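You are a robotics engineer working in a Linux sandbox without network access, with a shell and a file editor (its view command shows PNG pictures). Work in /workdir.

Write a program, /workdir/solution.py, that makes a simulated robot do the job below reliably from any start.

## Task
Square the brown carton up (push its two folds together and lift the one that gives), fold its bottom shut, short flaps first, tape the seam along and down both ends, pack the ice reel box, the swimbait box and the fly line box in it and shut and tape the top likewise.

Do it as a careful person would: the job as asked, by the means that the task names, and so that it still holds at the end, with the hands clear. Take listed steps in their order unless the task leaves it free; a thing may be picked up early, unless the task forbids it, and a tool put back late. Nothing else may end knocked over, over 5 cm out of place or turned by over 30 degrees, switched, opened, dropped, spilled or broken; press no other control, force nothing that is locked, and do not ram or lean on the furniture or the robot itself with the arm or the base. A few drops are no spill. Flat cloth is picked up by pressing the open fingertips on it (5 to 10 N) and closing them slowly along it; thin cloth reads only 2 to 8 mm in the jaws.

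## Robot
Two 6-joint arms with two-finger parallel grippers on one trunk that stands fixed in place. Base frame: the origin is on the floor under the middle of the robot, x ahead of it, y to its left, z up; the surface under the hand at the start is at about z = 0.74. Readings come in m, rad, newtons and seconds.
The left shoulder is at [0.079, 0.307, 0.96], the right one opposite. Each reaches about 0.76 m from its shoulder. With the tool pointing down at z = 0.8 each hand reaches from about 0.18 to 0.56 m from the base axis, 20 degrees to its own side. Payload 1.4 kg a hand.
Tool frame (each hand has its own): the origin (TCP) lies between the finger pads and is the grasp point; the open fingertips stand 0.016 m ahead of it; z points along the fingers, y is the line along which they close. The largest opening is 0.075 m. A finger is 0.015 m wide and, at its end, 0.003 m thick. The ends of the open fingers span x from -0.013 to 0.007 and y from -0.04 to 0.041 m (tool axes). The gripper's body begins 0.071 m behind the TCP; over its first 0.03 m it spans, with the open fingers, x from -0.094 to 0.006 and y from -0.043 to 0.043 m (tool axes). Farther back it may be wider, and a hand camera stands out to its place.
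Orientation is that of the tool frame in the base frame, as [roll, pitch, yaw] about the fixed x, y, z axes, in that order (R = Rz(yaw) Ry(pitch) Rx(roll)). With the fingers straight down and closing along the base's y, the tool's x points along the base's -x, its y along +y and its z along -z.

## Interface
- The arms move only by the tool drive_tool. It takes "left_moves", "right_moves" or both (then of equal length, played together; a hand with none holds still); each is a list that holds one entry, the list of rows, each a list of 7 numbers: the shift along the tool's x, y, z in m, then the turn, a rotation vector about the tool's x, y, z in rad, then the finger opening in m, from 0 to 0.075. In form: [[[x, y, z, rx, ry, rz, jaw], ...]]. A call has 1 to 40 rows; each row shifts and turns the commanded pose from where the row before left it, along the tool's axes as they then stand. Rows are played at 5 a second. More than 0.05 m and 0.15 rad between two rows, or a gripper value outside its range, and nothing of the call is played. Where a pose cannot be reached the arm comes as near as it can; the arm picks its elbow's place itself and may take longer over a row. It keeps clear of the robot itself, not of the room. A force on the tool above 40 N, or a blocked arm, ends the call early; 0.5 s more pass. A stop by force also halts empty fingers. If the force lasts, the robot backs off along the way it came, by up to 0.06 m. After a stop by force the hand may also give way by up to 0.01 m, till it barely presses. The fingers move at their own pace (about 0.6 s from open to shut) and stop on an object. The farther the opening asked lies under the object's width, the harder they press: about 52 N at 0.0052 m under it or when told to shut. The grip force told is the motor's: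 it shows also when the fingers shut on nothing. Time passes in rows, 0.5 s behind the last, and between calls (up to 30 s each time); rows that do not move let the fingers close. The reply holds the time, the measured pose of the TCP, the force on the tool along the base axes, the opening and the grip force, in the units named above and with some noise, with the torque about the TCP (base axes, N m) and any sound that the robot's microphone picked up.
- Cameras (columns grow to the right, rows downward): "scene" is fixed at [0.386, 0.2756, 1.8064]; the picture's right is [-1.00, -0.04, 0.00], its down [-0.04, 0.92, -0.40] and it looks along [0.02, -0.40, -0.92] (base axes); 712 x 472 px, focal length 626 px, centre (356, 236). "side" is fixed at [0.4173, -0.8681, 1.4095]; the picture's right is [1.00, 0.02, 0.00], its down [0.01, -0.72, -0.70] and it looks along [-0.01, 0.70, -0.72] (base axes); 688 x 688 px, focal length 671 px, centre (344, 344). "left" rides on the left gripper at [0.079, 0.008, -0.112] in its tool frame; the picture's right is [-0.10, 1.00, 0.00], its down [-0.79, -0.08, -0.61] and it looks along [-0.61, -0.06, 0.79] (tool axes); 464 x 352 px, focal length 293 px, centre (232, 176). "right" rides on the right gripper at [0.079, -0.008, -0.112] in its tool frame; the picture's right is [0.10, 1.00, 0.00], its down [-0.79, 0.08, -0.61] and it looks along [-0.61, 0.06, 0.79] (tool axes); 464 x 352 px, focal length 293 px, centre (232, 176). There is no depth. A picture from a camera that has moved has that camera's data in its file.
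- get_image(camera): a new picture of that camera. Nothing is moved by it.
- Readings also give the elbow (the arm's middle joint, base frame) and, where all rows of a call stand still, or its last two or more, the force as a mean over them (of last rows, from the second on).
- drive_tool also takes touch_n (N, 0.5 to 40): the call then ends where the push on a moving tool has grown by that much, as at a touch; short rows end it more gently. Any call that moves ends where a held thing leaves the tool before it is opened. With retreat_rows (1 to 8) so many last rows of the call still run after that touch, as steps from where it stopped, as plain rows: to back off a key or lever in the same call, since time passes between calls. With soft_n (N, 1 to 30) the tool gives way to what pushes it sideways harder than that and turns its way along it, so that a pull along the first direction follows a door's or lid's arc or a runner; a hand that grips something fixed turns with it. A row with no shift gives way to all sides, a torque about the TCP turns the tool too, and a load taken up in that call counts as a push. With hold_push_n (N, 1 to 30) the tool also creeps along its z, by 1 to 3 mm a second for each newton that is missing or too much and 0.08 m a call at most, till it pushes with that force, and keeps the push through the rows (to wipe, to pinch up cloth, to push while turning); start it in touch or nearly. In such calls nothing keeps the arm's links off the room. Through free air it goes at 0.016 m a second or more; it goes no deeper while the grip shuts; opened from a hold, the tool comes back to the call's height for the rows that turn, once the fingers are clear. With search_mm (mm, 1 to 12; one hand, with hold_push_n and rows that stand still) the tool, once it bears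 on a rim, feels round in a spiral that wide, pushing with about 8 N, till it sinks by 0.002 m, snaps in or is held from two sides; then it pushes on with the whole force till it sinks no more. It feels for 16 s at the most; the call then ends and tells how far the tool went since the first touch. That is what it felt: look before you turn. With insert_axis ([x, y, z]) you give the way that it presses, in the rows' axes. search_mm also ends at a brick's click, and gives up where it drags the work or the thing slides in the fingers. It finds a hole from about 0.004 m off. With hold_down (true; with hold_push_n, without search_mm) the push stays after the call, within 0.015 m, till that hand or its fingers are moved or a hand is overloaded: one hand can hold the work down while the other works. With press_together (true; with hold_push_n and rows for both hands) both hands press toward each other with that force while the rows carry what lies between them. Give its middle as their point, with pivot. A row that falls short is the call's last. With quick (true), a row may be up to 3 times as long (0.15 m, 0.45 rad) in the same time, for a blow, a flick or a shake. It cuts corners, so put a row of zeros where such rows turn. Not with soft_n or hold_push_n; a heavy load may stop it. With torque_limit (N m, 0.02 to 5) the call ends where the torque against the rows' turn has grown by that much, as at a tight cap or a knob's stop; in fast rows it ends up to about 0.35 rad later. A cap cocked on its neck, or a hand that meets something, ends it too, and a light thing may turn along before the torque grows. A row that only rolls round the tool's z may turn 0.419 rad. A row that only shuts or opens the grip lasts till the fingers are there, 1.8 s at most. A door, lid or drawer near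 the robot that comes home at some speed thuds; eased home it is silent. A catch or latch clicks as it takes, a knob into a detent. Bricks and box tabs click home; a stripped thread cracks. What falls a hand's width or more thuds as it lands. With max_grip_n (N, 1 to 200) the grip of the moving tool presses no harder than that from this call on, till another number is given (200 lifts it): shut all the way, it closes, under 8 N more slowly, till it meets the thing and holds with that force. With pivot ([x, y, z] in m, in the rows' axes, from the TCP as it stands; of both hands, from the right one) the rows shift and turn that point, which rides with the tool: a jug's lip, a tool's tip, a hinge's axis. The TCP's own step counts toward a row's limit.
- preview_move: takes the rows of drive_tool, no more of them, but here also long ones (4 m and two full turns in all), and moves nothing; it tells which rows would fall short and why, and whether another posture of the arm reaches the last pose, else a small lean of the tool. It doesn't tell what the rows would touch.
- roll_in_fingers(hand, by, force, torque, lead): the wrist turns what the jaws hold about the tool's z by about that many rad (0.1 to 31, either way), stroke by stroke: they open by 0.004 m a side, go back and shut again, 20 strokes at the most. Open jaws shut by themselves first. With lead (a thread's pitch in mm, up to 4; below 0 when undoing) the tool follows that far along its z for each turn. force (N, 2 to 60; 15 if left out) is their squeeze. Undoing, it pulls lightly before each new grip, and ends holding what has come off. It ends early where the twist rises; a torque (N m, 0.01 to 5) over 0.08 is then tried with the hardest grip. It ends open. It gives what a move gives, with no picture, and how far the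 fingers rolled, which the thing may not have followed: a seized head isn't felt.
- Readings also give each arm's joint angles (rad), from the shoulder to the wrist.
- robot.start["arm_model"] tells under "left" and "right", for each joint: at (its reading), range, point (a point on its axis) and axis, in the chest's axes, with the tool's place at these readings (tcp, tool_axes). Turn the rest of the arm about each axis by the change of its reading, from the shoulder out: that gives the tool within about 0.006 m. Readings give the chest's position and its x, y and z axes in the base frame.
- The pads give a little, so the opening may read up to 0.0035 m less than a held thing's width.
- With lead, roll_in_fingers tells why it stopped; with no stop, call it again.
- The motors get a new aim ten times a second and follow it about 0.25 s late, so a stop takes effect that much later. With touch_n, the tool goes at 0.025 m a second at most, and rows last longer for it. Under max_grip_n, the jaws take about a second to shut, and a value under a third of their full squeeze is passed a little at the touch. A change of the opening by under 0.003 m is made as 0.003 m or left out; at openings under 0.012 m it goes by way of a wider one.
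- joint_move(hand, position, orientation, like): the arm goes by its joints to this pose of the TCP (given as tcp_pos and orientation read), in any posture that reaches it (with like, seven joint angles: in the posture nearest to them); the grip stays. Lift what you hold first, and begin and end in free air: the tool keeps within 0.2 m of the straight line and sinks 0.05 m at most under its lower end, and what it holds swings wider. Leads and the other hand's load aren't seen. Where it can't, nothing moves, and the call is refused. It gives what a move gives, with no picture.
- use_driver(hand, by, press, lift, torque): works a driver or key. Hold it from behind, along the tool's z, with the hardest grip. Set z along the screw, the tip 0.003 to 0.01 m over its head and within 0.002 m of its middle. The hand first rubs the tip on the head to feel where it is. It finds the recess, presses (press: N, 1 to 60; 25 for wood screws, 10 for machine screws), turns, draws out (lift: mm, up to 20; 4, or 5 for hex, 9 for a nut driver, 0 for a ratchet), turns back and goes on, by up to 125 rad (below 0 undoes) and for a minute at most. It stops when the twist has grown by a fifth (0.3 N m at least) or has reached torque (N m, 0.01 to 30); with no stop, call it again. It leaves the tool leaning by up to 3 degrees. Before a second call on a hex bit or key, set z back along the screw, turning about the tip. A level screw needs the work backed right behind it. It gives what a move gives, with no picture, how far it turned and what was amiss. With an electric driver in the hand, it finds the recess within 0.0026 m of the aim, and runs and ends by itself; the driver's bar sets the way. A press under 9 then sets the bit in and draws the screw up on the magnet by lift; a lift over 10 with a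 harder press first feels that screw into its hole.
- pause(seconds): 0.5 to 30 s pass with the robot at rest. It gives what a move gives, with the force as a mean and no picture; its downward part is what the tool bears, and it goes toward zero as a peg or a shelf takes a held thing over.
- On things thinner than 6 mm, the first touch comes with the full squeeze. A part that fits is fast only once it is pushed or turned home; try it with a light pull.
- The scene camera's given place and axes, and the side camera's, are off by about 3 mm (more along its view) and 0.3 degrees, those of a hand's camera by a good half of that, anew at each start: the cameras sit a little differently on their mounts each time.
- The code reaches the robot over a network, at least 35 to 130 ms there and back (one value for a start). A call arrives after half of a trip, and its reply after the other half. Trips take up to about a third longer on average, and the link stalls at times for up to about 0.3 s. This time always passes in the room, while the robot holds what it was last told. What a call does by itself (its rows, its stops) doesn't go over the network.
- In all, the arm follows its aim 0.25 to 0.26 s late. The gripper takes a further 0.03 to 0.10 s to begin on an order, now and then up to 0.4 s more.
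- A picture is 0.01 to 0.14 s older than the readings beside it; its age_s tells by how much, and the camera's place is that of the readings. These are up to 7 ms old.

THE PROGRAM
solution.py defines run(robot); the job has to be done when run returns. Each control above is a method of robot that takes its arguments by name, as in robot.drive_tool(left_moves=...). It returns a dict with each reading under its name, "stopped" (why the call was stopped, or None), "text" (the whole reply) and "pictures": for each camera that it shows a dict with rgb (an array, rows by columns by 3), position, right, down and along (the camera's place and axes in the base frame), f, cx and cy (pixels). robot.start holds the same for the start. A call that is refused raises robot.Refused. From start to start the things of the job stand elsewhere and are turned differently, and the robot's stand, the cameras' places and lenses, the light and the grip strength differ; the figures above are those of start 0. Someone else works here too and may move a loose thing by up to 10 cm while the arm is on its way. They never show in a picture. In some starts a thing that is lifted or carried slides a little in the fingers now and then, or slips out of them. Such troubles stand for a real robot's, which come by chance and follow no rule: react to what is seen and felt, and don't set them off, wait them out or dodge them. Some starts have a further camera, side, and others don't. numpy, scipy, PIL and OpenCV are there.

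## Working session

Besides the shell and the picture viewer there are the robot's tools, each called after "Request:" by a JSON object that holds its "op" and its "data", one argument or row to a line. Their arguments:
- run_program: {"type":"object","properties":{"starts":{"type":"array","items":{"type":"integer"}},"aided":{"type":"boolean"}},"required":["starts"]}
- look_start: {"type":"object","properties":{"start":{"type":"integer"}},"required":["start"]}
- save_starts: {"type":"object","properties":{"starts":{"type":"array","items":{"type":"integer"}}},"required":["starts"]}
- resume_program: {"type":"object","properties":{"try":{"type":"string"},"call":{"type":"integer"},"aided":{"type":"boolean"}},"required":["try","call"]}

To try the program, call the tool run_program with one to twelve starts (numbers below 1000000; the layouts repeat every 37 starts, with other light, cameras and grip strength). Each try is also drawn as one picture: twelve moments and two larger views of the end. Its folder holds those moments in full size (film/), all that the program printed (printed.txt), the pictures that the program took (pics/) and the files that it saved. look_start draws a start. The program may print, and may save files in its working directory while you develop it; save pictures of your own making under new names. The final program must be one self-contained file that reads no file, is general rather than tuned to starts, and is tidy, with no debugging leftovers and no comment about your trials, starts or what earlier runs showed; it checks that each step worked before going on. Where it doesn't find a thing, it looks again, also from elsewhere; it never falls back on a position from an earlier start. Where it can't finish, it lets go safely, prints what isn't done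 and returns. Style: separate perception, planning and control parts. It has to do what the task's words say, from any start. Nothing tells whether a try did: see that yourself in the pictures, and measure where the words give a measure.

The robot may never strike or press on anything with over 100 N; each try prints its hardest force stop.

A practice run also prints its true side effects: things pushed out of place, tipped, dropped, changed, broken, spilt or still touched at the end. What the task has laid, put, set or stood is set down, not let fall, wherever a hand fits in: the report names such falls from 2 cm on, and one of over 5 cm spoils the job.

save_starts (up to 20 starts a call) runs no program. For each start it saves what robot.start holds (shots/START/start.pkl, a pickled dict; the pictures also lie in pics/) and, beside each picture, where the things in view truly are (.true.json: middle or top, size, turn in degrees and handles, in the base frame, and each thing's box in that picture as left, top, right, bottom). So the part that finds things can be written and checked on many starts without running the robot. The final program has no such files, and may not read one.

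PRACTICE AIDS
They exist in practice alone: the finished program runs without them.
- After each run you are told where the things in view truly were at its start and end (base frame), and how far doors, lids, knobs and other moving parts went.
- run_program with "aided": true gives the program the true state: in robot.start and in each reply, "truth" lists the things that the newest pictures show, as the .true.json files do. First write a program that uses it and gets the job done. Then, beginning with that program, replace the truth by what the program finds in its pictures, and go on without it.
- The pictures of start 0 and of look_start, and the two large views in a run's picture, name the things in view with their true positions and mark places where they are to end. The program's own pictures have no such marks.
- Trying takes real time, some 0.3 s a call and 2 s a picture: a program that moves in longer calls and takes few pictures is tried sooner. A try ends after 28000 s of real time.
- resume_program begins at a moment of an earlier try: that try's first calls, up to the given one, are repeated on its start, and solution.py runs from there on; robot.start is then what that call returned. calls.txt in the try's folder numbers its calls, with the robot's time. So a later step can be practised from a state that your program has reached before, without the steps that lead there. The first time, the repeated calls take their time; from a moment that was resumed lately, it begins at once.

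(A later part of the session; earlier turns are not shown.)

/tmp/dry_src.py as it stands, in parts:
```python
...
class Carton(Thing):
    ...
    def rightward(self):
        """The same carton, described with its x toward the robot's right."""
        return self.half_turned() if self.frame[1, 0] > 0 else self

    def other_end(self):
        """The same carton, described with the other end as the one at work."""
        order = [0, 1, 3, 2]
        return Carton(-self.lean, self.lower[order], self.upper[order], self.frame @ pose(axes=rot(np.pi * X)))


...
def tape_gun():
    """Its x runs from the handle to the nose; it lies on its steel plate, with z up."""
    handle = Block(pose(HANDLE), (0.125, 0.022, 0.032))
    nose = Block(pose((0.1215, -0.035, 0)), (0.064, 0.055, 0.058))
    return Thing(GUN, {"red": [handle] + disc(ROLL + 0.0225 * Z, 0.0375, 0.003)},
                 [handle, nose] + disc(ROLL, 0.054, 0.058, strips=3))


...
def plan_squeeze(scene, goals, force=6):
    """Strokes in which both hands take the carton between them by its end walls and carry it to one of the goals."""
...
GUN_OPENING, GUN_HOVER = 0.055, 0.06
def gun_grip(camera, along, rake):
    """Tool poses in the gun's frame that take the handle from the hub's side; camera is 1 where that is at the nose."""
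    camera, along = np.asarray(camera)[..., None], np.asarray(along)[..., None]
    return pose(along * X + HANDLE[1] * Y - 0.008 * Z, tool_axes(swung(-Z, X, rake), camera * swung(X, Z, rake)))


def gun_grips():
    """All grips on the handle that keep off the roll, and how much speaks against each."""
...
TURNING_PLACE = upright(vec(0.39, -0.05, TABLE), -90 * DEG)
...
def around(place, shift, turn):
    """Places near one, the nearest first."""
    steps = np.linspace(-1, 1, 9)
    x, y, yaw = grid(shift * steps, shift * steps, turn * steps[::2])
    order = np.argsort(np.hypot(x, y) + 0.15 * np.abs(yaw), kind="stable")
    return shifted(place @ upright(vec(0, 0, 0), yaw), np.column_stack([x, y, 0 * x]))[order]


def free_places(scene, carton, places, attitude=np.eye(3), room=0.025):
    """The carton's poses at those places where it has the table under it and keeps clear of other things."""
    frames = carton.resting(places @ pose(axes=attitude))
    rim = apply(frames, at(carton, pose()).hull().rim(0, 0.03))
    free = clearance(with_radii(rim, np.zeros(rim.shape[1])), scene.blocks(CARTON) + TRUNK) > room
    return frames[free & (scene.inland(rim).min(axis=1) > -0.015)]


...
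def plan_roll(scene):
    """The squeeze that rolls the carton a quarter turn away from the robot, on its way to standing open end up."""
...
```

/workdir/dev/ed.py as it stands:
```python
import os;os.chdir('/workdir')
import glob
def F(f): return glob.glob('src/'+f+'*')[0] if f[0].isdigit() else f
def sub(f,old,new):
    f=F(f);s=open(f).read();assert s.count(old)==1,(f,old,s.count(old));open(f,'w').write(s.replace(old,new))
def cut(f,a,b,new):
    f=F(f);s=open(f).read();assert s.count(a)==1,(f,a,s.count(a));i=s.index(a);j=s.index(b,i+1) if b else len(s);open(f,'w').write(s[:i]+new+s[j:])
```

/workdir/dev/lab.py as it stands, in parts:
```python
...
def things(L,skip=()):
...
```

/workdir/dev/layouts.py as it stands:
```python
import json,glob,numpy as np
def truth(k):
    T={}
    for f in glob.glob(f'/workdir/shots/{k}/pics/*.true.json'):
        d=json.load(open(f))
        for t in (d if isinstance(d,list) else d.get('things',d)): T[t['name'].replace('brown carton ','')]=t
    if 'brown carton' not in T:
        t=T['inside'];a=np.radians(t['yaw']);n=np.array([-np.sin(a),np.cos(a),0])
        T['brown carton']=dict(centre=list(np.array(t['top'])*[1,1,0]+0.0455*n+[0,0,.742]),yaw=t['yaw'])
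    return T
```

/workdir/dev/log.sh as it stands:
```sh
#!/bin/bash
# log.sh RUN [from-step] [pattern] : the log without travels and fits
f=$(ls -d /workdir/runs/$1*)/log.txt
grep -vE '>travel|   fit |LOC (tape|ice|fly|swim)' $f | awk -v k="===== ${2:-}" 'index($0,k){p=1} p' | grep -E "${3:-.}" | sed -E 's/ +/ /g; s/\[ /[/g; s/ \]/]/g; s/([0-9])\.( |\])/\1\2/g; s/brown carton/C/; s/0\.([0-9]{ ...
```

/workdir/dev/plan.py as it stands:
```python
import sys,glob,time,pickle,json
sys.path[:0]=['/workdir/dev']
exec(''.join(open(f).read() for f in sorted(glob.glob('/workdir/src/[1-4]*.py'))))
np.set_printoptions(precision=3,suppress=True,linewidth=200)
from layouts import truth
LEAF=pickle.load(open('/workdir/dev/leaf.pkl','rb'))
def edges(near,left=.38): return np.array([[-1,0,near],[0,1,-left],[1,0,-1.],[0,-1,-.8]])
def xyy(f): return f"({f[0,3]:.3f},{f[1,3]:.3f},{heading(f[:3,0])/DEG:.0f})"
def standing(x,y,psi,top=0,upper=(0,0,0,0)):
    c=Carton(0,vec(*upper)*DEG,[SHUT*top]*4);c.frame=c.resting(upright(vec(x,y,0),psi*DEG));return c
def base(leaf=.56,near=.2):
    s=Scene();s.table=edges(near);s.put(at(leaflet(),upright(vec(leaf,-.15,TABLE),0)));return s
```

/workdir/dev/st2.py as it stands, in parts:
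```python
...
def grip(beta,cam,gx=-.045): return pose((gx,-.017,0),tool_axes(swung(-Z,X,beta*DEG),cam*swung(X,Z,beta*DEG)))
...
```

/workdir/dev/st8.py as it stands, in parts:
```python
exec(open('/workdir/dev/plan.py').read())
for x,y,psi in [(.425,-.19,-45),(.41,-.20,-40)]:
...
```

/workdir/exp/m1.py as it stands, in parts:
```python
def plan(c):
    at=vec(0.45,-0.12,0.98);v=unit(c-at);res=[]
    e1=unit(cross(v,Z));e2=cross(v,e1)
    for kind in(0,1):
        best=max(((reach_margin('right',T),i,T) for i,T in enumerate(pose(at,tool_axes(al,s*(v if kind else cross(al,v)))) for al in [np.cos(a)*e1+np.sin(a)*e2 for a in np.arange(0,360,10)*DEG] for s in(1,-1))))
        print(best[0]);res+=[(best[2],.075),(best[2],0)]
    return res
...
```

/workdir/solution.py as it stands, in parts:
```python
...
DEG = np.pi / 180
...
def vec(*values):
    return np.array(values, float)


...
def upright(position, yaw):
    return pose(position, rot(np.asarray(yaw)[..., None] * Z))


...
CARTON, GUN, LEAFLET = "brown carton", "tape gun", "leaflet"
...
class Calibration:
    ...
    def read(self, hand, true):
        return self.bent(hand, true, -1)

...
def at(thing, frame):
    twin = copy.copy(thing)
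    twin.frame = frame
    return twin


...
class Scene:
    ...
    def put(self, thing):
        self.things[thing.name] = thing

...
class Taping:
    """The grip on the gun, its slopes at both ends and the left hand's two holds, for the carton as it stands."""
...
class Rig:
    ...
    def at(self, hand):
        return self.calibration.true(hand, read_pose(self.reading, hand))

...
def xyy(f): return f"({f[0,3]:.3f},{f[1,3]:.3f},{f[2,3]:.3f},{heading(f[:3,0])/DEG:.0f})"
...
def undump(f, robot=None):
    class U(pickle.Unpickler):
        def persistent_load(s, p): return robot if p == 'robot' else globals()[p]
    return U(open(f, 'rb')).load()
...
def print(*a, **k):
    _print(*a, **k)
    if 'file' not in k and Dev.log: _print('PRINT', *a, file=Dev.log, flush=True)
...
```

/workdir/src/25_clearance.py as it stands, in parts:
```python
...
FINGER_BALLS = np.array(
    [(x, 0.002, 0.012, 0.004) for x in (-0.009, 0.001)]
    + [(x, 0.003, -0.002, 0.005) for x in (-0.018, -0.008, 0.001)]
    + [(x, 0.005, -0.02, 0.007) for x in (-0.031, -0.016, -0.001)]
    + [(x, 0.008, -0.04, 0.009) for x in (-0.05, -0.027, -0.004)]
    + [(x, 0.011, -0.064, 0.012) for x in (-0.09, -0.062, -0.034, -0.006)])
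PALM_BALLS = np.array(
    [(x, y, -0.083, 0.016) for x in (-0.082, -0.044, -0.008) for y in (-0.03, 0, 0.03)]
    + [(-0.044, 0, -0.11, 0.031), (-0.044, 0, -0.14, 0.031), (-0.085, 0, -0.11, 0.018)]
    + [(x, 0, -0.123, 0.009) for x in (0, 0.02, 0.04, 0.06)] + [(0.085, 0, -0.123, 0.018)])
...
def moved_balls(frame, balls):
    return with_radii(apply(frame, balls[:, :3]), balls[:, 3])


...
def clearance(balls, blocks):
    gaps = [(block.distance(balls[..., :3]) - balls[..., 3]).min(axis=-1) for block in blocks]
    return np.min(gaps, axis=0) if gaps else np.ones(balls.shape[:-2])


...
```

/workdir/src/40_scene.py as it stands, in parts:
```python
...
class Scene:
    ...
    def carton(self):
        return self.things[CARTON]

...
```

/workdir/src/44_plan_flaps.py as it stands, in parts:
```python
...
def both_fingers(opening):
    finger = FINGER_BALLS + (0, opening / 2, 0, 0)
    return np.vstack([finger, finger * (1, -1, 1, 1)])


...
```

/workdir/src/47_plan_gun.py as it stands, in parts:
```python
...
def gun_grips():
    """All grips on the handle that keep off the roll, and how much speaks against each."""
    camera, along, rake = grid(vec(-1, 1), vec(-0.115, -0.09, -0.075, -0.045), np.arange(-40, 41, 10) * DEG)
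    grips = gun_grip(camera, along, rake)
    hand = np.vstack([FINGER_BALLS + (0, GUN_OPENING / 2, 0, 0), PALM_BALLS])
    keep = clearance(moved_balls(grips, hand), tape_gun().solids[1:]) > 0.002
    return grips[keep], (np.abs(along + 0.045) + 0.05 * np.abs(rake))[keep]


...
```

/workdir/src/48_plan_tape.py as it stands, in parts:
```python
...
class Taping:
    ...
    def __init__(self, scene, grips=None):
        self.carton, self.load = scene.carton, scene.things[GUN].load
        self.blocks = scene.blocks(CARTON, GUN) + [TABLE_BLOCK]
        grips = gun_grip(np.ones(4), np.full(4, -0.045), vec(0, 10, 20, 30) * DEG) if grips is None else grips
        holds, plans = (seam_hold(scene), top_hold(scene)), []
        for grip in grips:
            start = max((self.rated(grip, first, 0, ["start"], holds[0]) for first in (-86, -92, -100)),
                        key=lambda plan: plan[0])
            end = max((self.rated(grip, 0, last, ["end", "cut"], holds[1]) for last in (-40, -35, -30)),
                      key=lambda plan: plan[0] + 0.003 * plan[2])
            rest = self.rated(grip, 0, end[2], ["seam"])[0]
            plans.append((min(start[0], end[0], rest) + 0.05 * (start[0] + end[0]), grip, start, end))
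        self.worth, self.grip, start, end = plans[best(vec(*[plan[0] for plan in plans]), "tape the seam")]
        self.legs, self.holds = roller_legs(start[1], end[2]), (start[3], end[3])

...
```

Request:
{"op": "resume_program", "data": {
  "try": "049_start7",
  "call": 245,
  "aided": true
}}

```text
start 7: the program ran to its end; ended at 685 s after 123 calls; force stops 0; side effects: none; picture: runs/053_start7/film.png
truly, at the start (base frame, m): ice reel box middle [0.281, 0.12, 0.76], turned 81.0 degrees; brown carton inside top [0.281, -0.25, 0.818], turned -47.0 degrees; swimbait box middle [0.391, 0.06, 0.755], turned -91.0 degrees; fly line box middle [0.483, 0.015, 0.757], turned 31.0 degrees; brown carton back wall middle [0.416, -0.329, 0.751], turned to 178.0 degrees (shut 90.0, open 0.0); brown carton back bottom flap middle [0.351, -0.39, 0.751], turned to 0.0 degrees (shut 90.0, open 0.0); brown carton right wall middle [0.44, -0.355, 0.744], turned to 2.0 degrees (shut 90.0, open 0.0); brown carton right bottom flap middle [0.378, -0.413, 0.744], turned to -0.0 degrees (shut 90.0, open 0.0); brown carton back top flap middle [0.481, -0.268, 0.751], turned to 0.0 degrees (shut 90.0, open 0.0); brown carton front bottom flap middle [0.249, -0.28, 0.742], turned to 0.0 degrees (shut 90.0, open 0.0); brown carton left wall middle [0.29, -0.194, 0.748], turned to 2.0 degrees (shut 90.0, open 0.0); brown carton right top flap middle [0.502, -0.296, 0.744], turned to -0.0 degrees (shut 90.0, open 0.0); brown carton left bottom flap middle [0.228, -0.252, 0.748], turned to 0.0 degrees (shut 90.0, open 0.0); brown carton front top flap middle [0.378, -0.159, 0.742], turned to 0.0 degrees (shut 90.0, open 0.0); brown carton left top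 flap middle [0.352, -0.136, 0.748], turned to 0.0 degrees (shut 90.0, open 0.0); red tape gun middle [0.364, -0.596, 0.769], turned 10.0 degrees
truly, at the end (base frame, m): brown carton middle [0.471, -0.148, 0.866], turned 149.0 degrees; ice reel box middle [0.322, 0.246, 0.76], turned -158.0 degrees; swimbait box middle [0.447, 0.243, 0.755], turned -92.0 degrees; fly line box middle [0.546, 0.218, 0.757], turned 91.0 degrees; brown carton back wall middle [0.397, -0.282, 0.866], turned to 87.6 degrees (shut 90.0, open 0.0); brown carton back bottom flap middle [0.413, -0.256, 0.94], turned to 53.0 degrees (shut 90.0, open 0.0); brown carton right bottom flap middle [0.372, -0.176, 0.914], turned to 89.6 degrees (shut 90.0, open 0.0); brown carton back top flap middle [0.397, -0.282, 0.778], turned to 0.8 degrees (shut 90.0, open 0.0); brown carton right wall middle [0.338, -0.157, 0.866], turned to 92.4 degrees (shut 90.0, open 0.0)
truly, parts that move: brown carton back wall turns from 90 (shut) to 0 (open) degrees: 178 at the start, 87.6 to 178 on the way, 87.6 at the end; brown carton back bottom flap turns from 90 (shut) to 0 (open) degrees: 0 at the start, -0.2 to 90.3 on the way, 53 at the end; brown carton right wall turns from 90 (shut) to 0 (open) degrees: 2 at the start, 2 to 92.4 on the way, 92.4 at the end; brown carton right bottom flap turns from 90 (shut) to 0 (open) degrees: -0 at the start, -0 to 92.7 on the way, 89.6 at the end; brown carton back top flap turns from 90 (shut) to 0 (open) degrees: 0 at the start, -0.2 to 3.9 on the way, 0.8 at the end; brown carton front bottom flap turns from 90 (shut) to 0 (open) degrees: 0 at the start, -1.4 to 90.3 on the way, 53.3 at the end; brown carton left wall turns from 90 (shut) to 0 (open) degrees: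 2 at the start, 2 to 92.4 on the way, 92.4 at the end; brown carton right top flap turns from 90 (shut) to 0 (open) degrees: -0 at the start, -0 to -0 on the way, 0 at the end
state 049_start7/state_6.pkl 0.001
trying again: the arms find no way to turn the carton over
trying again: the arms find no way to turn the carton over
trying again: the arms find no way to turn the carton over
trying again: the arms find no way to turn the carton over
trying again: the arms find no way to turn the carton over
trying again: the arms find no way to turn the carton over
FAILED 8 turning the carton over ^^^^^^^^
  File "solution.py", line 2210, in achieve
    raise Stuck("too many attempts have failed")
<run_path>.Stuck: too many attempts have failed
```

```bash
cd /workdir && dev/log.sh 053 "6 " | head -70
```

```text
[246 448s] ===== 6 folding the bottoms long flaps real=1
[253 462s] find C 298 461 0.65 4
[253 462s] LOC C (.417,-.200,.867,-40) [sc, si, le, ri] err[0.6 4.6 1] +2.8d lean-4.2 up[92 92 -6 -6] w87? b 90 93 -1 0 t 0 0? 1 0 @.470,-.150,.866 y137 t90
[254 470s] fold:2391 | l[.429 -.165 0.93] e[22 1 26] 7.3d F[3 4 8] g0 f1:fbf-2 | r[.355 -.267 .915] e[-2 -1 -1] 0.6d F[-2 -1 0] g0 f1:bw-6 f4:bbf+1 w87? b 90 90 90 0 t 0 0? 0 4 @.462,-.145,.866 y140 t90
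[255 475s] pause (4,) w87? b 90 90 90 0 t 0 0? 0 4 @.462,-.145,.866 y140 t90
[256 478s] fold:2394 | l[0.44 -.161 1.003] e[1 0 2] 0.5d F[-1 3 -1] g0 | r[.335 -.291 .914] e[0 -1 0] 0.2d F[-1 1 0] g0 w87? b 90 90 51 0 t 0 0? 0 2 @.464,-.146,.866 y140 t90
[259 478s] find C 203 416 0.49 3
[259 478s] find C 250 418 0.60 3
[266 491s] LOC C (.415,-.199,.867,-40) [le, ri, sc, si] err[3.5 2.5 1] -0.3d lean-3.3 up[92 92 50 0] w87 b 90 90 51 0 t 0 0 0 2 @.464,-.146,.866 y140 t90
[266 491s] FLAPS (.415,-.199,.867,-40) err[3.5 2.5 1] -0.3d lean-3.3 up[92 92 50 0] w87 b 90 90 51 0 t 0 0 0 2 @.464,-.146,.866 y140 t90
[273 500s] find C 353 575 0.61 4
[273 500s] LOC C (.415,-.202,.867,-38) [sc, si, ri, le] err[0.5 2.9 1] +1.8d lean-2.1 up[92 92 54 0] w87? b 90 90 51 0 t 0 0 0 2 @.464,-.146,.866 y140 t90
[274 508s] fold:2391 | r[.401 -.228 0.94] e[-3 -9 6] 2.9d F[-1 -2 6] g0 f0:bbf-4 f5:fbf+0 | l[0.46 -.124 .908] e[0 3 -2] 0.2d F[1 0 -1] g0 w87? b 90 90 51 82 t 0 0 2 1 @.460,-.148,.866 y142 t90
[275 513s] pause (4,) w87? b 90 90 51 82 t 0 0 2 1 @.460,-.148,.866 y142 t90
[276 516s] fold:2394 | r[.389 -.245 1.012] e[-1 0 0] 0.7d F[-2 0 0] g0 | l[.484 -.099 0.91] e[1 3 1] 0.5d F[-2 1 0] g0 w87? b 90 90 51 46 t 0 0 2 1 @.460,-.148,.866 y142 t90
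[279 516s] find C 269 512 0.53 3
[279 516s] find C 307 443 0.69 3
[286 524s] find C 295 525 0.56 4
[286 524s] find C 360 529 0.68 4
[286 524s] LOC C (.412,-.204,.867,-38) [ri, le, sc, si] err[1.3 2.8 1] -0.4d lean-1.9 up[92 92 54 49] w87 b 90 90 51 46 t 0 0 2 1 @.460,-.148,.866 y142 t90
[286 524s] FLAPS (.412,-.204,.867,-38) err[1.3 2.8 1] -0.4d lean-1.9 up[92 92 54 49] w87 b 90 90 51 46 t 0 0 2 1 @.460,-.148,.866 y142 t90
[287 528s] pause (0.5,) w87 b 90 90 51 46 t 0 0 2 1 @.460,-.148,.866 y142 t90
[287 528s] ===== 7 taping the bottom real=105
[292 536s] LOC C (.411,-.205,.867,-37) [sc, si, ri] err[0.8 1.6 1] +0.7d lean-3.6 up[92 92 52 45] w87 b 90 90 51 46 t 0 0 2 1 @.460,-.148,.866 y142 t90
[293 538s] clasp:2333 | r[.351 -0.13 .954] e[-2 -1 0] 0.5d F[-1 0 2] g30 w87 b 90 90 51 46 t 0 0 2 1 @.460,-.148,.866 y142 t90
[294 540s] fingers right 2.6mm 56.1N
[295 542s] pinch_carry:2346 | r[0.37 -.109 .956] e[-1 1 -1] 0.6d F[-2 -1 -1] g3 f3:fbf-4 w87 b 90 90 54 46 t 0 0 2 1 @.477,-.132,.867 y141 t90
[296 543s] pinch_carry:2347 | r[0.37 -.109 .955] e[-1 2 1] 0.5d F[-1 0 1] g3 f3:fbf-4 w87 b 90 90 54 46 t 0 0 2 1 @.478,-.132,.867 y141 t90
[297 545s] fingers right 29.6mm 0.1N
[298 546s] pinch_carry:2350 | r[.304 -.103 0.98] e[-2 2 -1] 0.6d F[0 0 -1] g30 w87 b 90 89 51 46 t 0 0 2 1 @.478,-.132,.866 y141 t90
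[304 551s] LOC C (.427,-.187,.867,-40) [ri, sc, si] err[1.4 1.5 1] -0.3d lean-3.5 up[92 92 52 44] w87 b 90 89 51 46 t 0 0 2 1 @.478,-.132,.866 y141 t90
[309 560s] MOVED tape gun [.364, -.596, .769] 10.0 -> [.365, -.595, .773] 11.0 6
[309 560s] take_gun:2413 | r[.326 -.618 .763] e[-2 0 2] 0.4d F[-2 0 8] g54 P1:gun0-11 w87? b 90 89? 51? 46 t 0 0? 2? 1 @.478,-.132,.866 y141 t90
[310 562s] fingers right 21.8mm 56.6N
[311 563s] take_gun:2419 | r[.327 -.618 .791] e[-8 0 -10] 3.0d F[0 0 -5] g22 held[0 0 -1] w87? b 90 89? 51? 46 t 0 0? 2? 1 @.478,-.132,.866 y141 t90
[316 576s] find C 252 384 0.66 3
[316 576s] LOC C (.427,-.187,.867,-39) [sc, si, le] err[0.6 2 1] +0.7d lean-3.5 up[92 92 52 45] w87? b 90 89 51 46 t 0 0 2? 1 @.478,-.132,.866 y141 t90
[317 579s] tape:2465 | l[.359 -.133 .975] e[0 0 3] 0.6d F[0 1 1] g75 w87? b 90 89 51 46 t 0 0 2? 1 @.478,-.132,.866 y141 t90
[318 581s] tape:2465 | l[.358 -.131 .958] e[7 -8 23] 4.8d F[1 -2 4] g60 f1:bbf-2 w87? b 90 89 62 56 t 0 0 2? 1 @.478,-.132,.866 y141 t90
[319 583s] tape:2465 | l[.355 -.127 .933] e[11 -17 36] 8.5d F[0 0 9] g40 f1:bbf0 f1:fbf+0 w87? b 90 90 86 86 t 0 0 2? 1 @.478,-.131,.866 y140 t90
[320 585s] tape:2465 | l[.357 -.131 .924] e[22 -35 62] 15.5d F[1 0 15] g30 f1:bbf-4 f1:rbf0 f1:fbf-4 w87? b 90 90 90 90 t 0 0 2? 1 @.478,-.131,.866 y140 t90
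[323 585s] find C 218 345 0.63 3
[323 585s] LOC C (.425,-.183,.867,-40) [sc, si, le] err[-2.1 5.6 1] +0.0d lean-1.5 up[90 90 90 90] w87 b 90 90 90 90 t 0 0 2? 1 @.478,-.131,.866 y140 t90
[325 600s] tape:2468 | r[.457 -.199 1.119] e[18 0 22] 7.8d F[2 -2 7] g22 H19:bbf0 H18:fbf-1 held[2 0 -6] w87 b 90 90 90 90 t 0 0 2? 0 @.478,-.130,.866 y141 t90
[326 602s] tape:2469 | l[0.36 -.127 .983] e[2 0 2] 0.6d F[0 -1 -1] g30 w87 b 90 90 90 90 t 0 0 2? 0 @.478,-.130,.866 y141 t90
[330 618s] tape:2471 | r[0.23 -.009 1.051] e[-3 3 -8] 2.6d F[0 -1 -5] g22 held[2 4 -4] w88 b 90 90 53 53 t -0? 0 2? 0 @.478,-.130,.866 y138 t90
[333 627s] tape:2473 | l[.501 -0.17 0.92] e[18 -25 54] 14.6d F[0 1 16] g30 f4:fbf-4 f1:lbf-4 w88 b 90 90 90 53 t 0 0 2? 1 @.477,-.131,.866 y138 t90
[334 630s] tape:2474 | r[.243 -.028 1.007] e[-7 17 -8] 8.9d F[-4 2 -2] g22 H21:rw-12 H16:rbf0 held[0 6 -4] w90 b 90 90 90 53 t 0 0 2? 1 @.474,-.135,.866 y141 t90
[335 636s] tape:2475 | r[.258 -.031 1.053] e[-4 0 -9] 2.5d F[0 0 -4] g22 held[4 5 -3] w92 b 90 90 90 53 t 0 0 2? 0 @.472,-.146,.866 y149 t90
[336 638s] tape:2476 | l[.502 -.171 .964] e[-1 0 -2] 0.9d F[0 -1 -1] g30 w92 b 90 90 53 53 t 0 0 2? 1 @.471,-.148,.866 y149 t90
[341 655s] lay_gun:2424 | r[.441 -.611 .763] e[-8 -4 -9] 4.2d F[0 0 -3] g22 H20:table-1 held[3 0 -3] w92? b 90 90? 53? 53 t 0 0? 2? 1 @.471,-.148,.866 y149 t90
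[342 656s] lay_gun:2426 | r[.441 -0.61 .761] e[-2 -1 0] 1.1d F[0 0 2] g22 f3:gun0-3 P1:gun0-9 f0:table+2 w92? b 90 90? 53? 53 t 0 0? 2? 1 @.471,-.148,.866 y149 t90
[343 658s] MOVED tape gun [.468, -0.57, .772] 35.0 -> [.468, -.568, .771] 41.0 3
[343 658s] fingers right 54.8mm 0.0N
[344 659s] lay_gun:2429 | r[.442 -0.61 .818] e[-1 0 -3] 0.4d F[0 -1 -1] g55 w92? b 90 90? 53? 53 t 0 0? 2? 1 @.471,-.148,.866 y149 t90
[353 670s] find C 340 534 0.64 4
[353 670s] LOC C (.435,-.212,.867,-30) [ri, le, sc, si] err[2 3 1] +0.7d lean1.1 up[90 90 90 90] w92 b 90 90 53 53 t 0 0 2 1 @.471,-.148,.866 y149 t90
[354 673s] pause (0.5,) w92 b 90 90 53 53 t 0 0 2 1 @.471,-.148,.866 y149 t90
[354 673s] ===== 8 turning the carton over real=360
PRINT trying again: the arms find no way to turn the carton over
[358 682s] LOC C (.435,-.212,.867,-31) [sc, si] err[1.2 3.3 1] +0.2d lean-1.5 up[0 0 0 0] w92 b 90? 90 53? 53 t -0? 0? 2? 1 @.471,-.148,.866 y149 t90
PRINT trying again: the arms find no way to turn the carton over
[360 682s] LOC C (.434,-.212,.867,-31) [sc, si] err[1.1 3.3 1] +0.3d lean-1.6 up[0 0 0 0] w92 b 90? 90 53? 53 t -0? 0? 2? 1 @.471,-.148,.866 y149 t90
PRINT trying again: the arms find no way to turn the carton over
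[362 682s] LOC C (.434,-.212,.867,-31) [sc, si] err[1 3.4 1] +0.3d lean-1.6 up[-1 0 0 0] w92 b 90? 90 53? 53 t -0? 0? 2? 1 @.471,-.148,.866 y149 t90
PRINT trying again: the arms find no way to turn the carton over
[364 682s] LOC C (.434,-.212,.867,-31) [sc, si] err[0.9 3.4 1] +0.3d lean-1.6 up[-1 0 0 0] w92 b 90? 90 53? 53 t -0? 0? 2? 1 @.471,-.148,.866 y149 t90
PRINT trying again: the arms find no way to turn the carton over
[366 682s] find C 209 300 0.70 2
[366 682s] LOC C (.434,-.212,.867,-31) [sc, si] err[0.9 3.4 1] +0.3d lean-1.7 up[-1 0 0 0] w92 b 90? 90 53? 53 t -0? 0? 2? 1 @.471,-.148,.866 y149 t90
```

View /workdir/runs/053_start7/film.png

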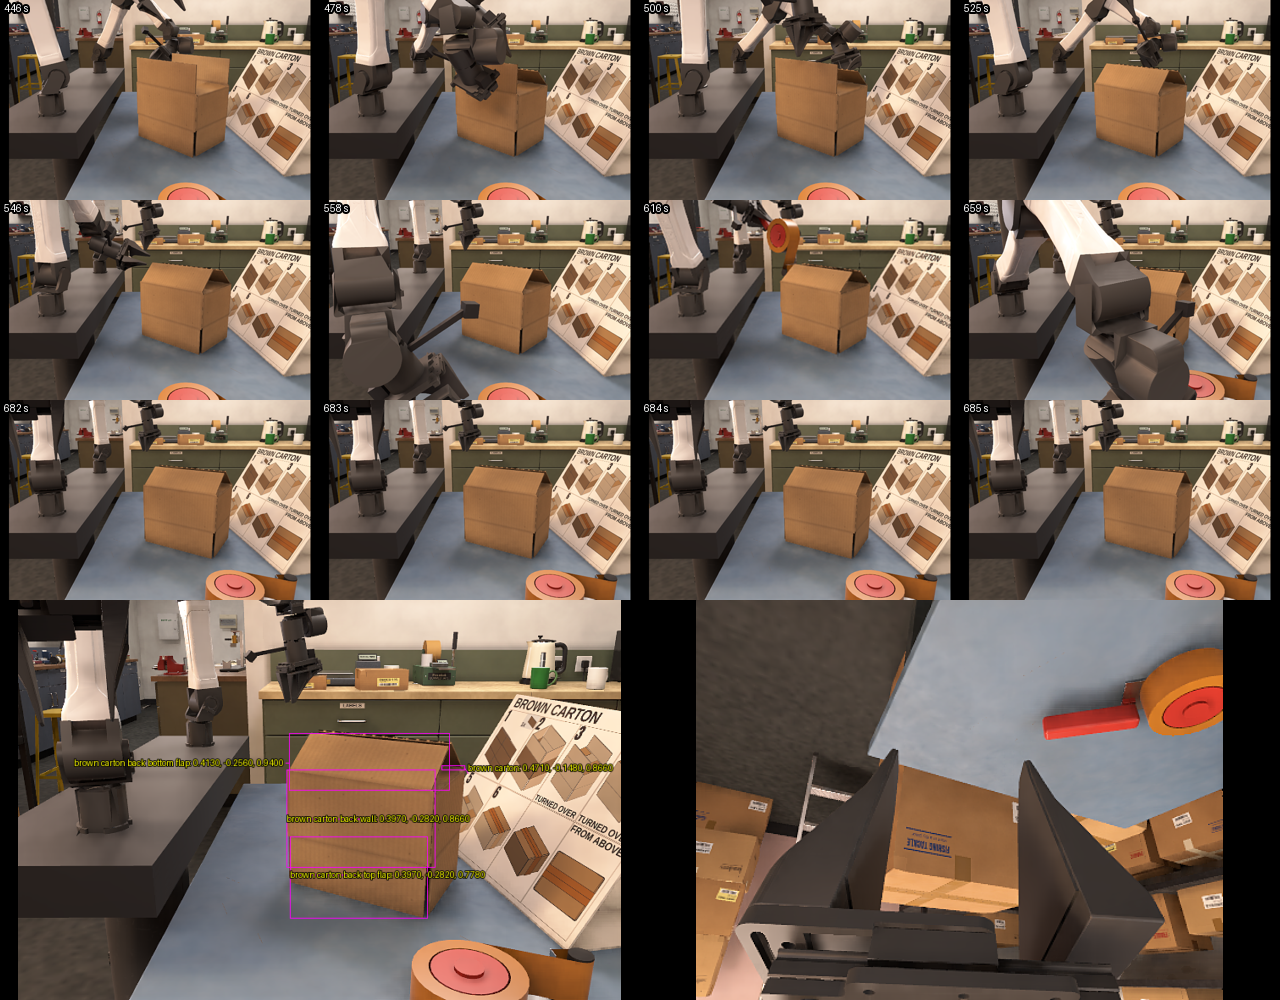

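```bash
cd /workdir && python3 - <<'E'
exec(open('solution.py').read())
for r in ('050','053'):
    job,k,calls,T=undump(f'runs/{r}_start7/state_7.pkl')
    print(T[GUN])
    s=job.scene
    if r=='053': s.put(at(s.carton, upright(vec(.427,-.187,.867),-40*DEG)))
    t=Taping(s); print(r, t.worth, np.arctan2(t.grip[0,2],-t.grip[2,2])/DEG, t.legs['start'][0], t.legs['end'][0], xyy(s.things[GUN].frame))
E
ls runs/053_start7/film; grep -n "tape gun" runs/053_start7/log.txt | head; grep -n "tape gun" runs/050_start7/log.txt | head -5
```

```text
{'name': 'red tape gun', 'centre': [0.364, -0.596, 0.769], 'size': [0.307, 0.125, 0.058], 'yaw': 10.0, 'tilt': 0, 'foot_top_z': [0.74, 0.798], 'handles': [[0.275, -0.629, 0.769]]}
050 0.2936776387019084 20.0 (np.float64(0.1555), -0.005, -86, 0, 0) (np.float64(-0.1255), 0.04, -40, 0, -1) (0.367,-0.594,0.769,12)
{'name': 'red tape gun', 'centre': [0.364, -0.596, 0.769], 'size': [0.307, 0.125, 0.058], 'yaw': 10.0, 'tilt': 0, 'foot_top_z': [0.74, 0.798], 'handles': [[0.275, -0.629, 0.769]]}
053 0.32920635698191353 29.999999999999996 (np.float64(0.1555), -0.005, -86, 0, 0) (np.float64(-0.1255), 0.04, -40, 0, -1) (0.367,-0.594,0.769,12)
00_446s.png
01_478s.png
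02_500s.png
03_525s.png
04_546s.png
05_558s.png
06_616s.png
07_659s.png
08_682s.png
09_683s.png
10_684s.png
11_685s.png
65:[308 558s]    fit tape gun 130 150 0.87
66:[308 558s] LOC tape gun (0.368,-0.592,0.769,11) ['sc', 'si', 'ri'] err[4.4 3.6 0. ] +0.7d tilt0 
67:[309 560s]    MOVED tape gun [0.364, -0.596, 0.769] 10.0 -> [0.365, -0.595, 0.773] 11.0 6
99:[343 658s]    MOVED tape gun [0.468, -0.57, 0.772] 35.0 -> [0.468, -0.568, 0.771] 41.0 3
102:[347 659s]    fit tape gun 129 147 0.88
103:[347 659s] LOC tape gun (0.473,-0.563,0.769,41) ['sc', 'si', 'ri'] err[3.8 2.5 0. ] +0.4d tilt0 
116:[358 682s]    fit tape gun 103 104 0.99
117:[358 682s] LOC tape gun (0.472,-0.563,0.769,42) ['sc', 'si'] err[3.1 3.2 0. ] +1.0d tilt0 (stale)
127:[360 682s]    fit tape gun 102 103 0.99
128:[360 682s] LOC tape gun (0.472,-0.563,0.769,42) ['sc', 'si'] err[3.2 3.2 0. ] +0.9d tilt0 (stale)
62:[306 548s]    fit tape gun 141 158 0.89
63:[306 548s] LOC tape gun (0.368,-0.593,0.769,11) ['sc', 'si', 'ri'] err[3.7 2.6 0. ] +0.5d tilt0 
101:[341 655s]    fit tape gun 0 84 0.00
102:[341 655s]    find tape gun 67 69 0.97 2
103:[341 655s] LOC tape gun (0.626,-0.594,0.769,32) ['sc', 'si'] err[3.6 3.2 0. ] +0.9d tilt0 (stale)
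```

```bash
cd /workdir && python3 - <<'E'
exec(open('dev/ed.py').read())
sub('48','grips = gun_grip(np.ones(4), np.full(4, -0.045), vec(0, 10, 20, 30) * DEG)','grips = gun_grip(np.ones(3), np.full(3, -0.045), vec(0, 10, 20) * DEG)')
sub('47','''    hand = np.vstack([FINGER_BALLS + (0, GUN_OPENING / 2, 0, 0), PALM_BALLS])
    keep = clearance(moved_balls(grips, hand), tape_gun().solids[1:]) > 0.002
''','''    hand = np.vstack([both_fingers(GUN_OPENING), PALM_BALLS])
    keep = clearance(moved_balls(grips, hand), tape_gun().solids) > 0.002
''')
E
cat > dev/st12.py <<'E'
exec(open('/workdir/dev/plan.py').read())
g,c=gun_grips(); print([(round(float(np.sign(a[0,0]))),round(a[0,3],3),round(np.arctan2(a[0,2],-a[2,2])/DEG)) for a in g])
def shut(x,y,psi):
    c=standing(x,y,psi,0,(90,90,90,90)); return c
for x,y,psi in [(.425,-.19,-45),(.435,-.212,-30),(.41,-.2,-40),(.44,-.2,-50),(.39,-.05,-90)]:
    s=base(.6); s.put(shut(x,y,psi)); o=f'{x} {y} {psi}: '; t=time.time()
    goals=free_places(s,s.carton,around(TURNING_PLACE,.04,10*DEG))[:60:4]
    try: st,goal=plan_squeeze(s,goals); o+=f'yaw {st[0].worth:.2f} {xyy(goal)} '
    except Mishap: o+='yaw --- '
    s.put(s.carton.other_end().rightward())
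    for i in range(2):
        try:
            st,goal=plan_roll(s); o+=f'| roll {st[0].worth:.2f} {xyy(goal)} z{goal[:3,2].round(1)} '; s.put(at(s.carton,goal))
        except Mishap: o+='| roll ---'; break
    print(o,f'{time.time()-t:.1f}s')
E
python3 dev/st12.py
```

```text
[(-1, np.float64(-0.115), 0), (-1, np.float64(-0.115), 10), (-1, np.float64(-0.115), 20), (-1, np.float64(-0.115), 30), (-1, np.float64(-0.115), 40), (-1, np.float64(-0.09), 0), (-1, np.float64(-0.09), 10), (-1, np.float64(-0.09), 20), (-1, np.float64(-0.09), 30), (-1, np.float64(-0.09), 40), (-1, np.float64(-0.075), 0), (-1, np.float64(-0.075), 10), (-1, np.float64(-0.075), 20), (-1, np.float64(-0.075), 30), (-1, np.float64(-0.075), 40), (-1, np.float64(-0.045), 20), (-1, np.float64(-0.045), 30), (-1, np.float64(-0.045), 40), (1, np.float64(-0.115), -30), (1, np.float64(-0.115), -20), (1, np.float64(-0.115), -10), (1, np.float64(-0.115), 0), (1, np.float64(-0.115), 10), (1, np.float64(-0.115), 20), (1, np.float64(-0.115), 30), (1, np.float64(-0.115), 40), (1, np.float64(-0.09), -30), (1, np.float64(-0.09), -20), (1, np.float64(-0.09), -10), (1, np.float64(-0.09), 0), (1, np.float64(-0.09), 10), (1, np.float64(-0.09), 20), (1, np.float64(-0.09), 30), (1, np.float64(-0.09), 40), (1, np.float64(-0.075), -30), (1, np.float64(-0.075), -20), (1, np.float64(-0.075), -10), (1, np.float64(-0.075), 0), (1, np.float64(-0.075), 10), (1, np.float64(-0.075), 20), (1, np.float64(-0.075), 30), (1, np.float64(-0.045), -30), (1, np.float64(-0.045), -20), (1, np.float64(-0.045), -10), (1, np.float64(-0.045), 0), (1, np.float64(-0.045), 10), (1, np.float64(-0.045), 20)]
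0.425 -0.19 -45: yaw 0.24 (0.390,-0.040,-85) | roll 0.23 (0.390,-0.050,-90) z[-1. -0.  0.] | roll 0.22 (0.390,-0.050,-90) z[0. 0. 1.]  0.6s
0.435 -0.212 -30: yaw --- | roll --- 0.0s
0.41 -0.2 -40: yaw 0.19 (0.390,-0.050,-80) | roll 0.17 (0.380,-0.040,-90) z[-1. -0.  0.] | roll 0.20 (0.390,-0.070,-90) z[0. 0. 1.]  0.5s
0.44 -0.2 -50: yaw 0.25 (0.390,-0.050,-90) | roll 0.23 (0.390,-0.050,-90) z[-1. -0.  0.] | roll 0.22 (0.390,-0.050,-90) z[0. 0. 1.]  0.6s
0.39 -0.05 -90: yaw 0.35 (0.390,-0.050,-90) | roll 0.24 (0.390,-0.050,-90) z[-1. -0.  0.] | roll 0.22 (0.390,-0.050,-90) z[0. 0. 1.]  1.0s
```

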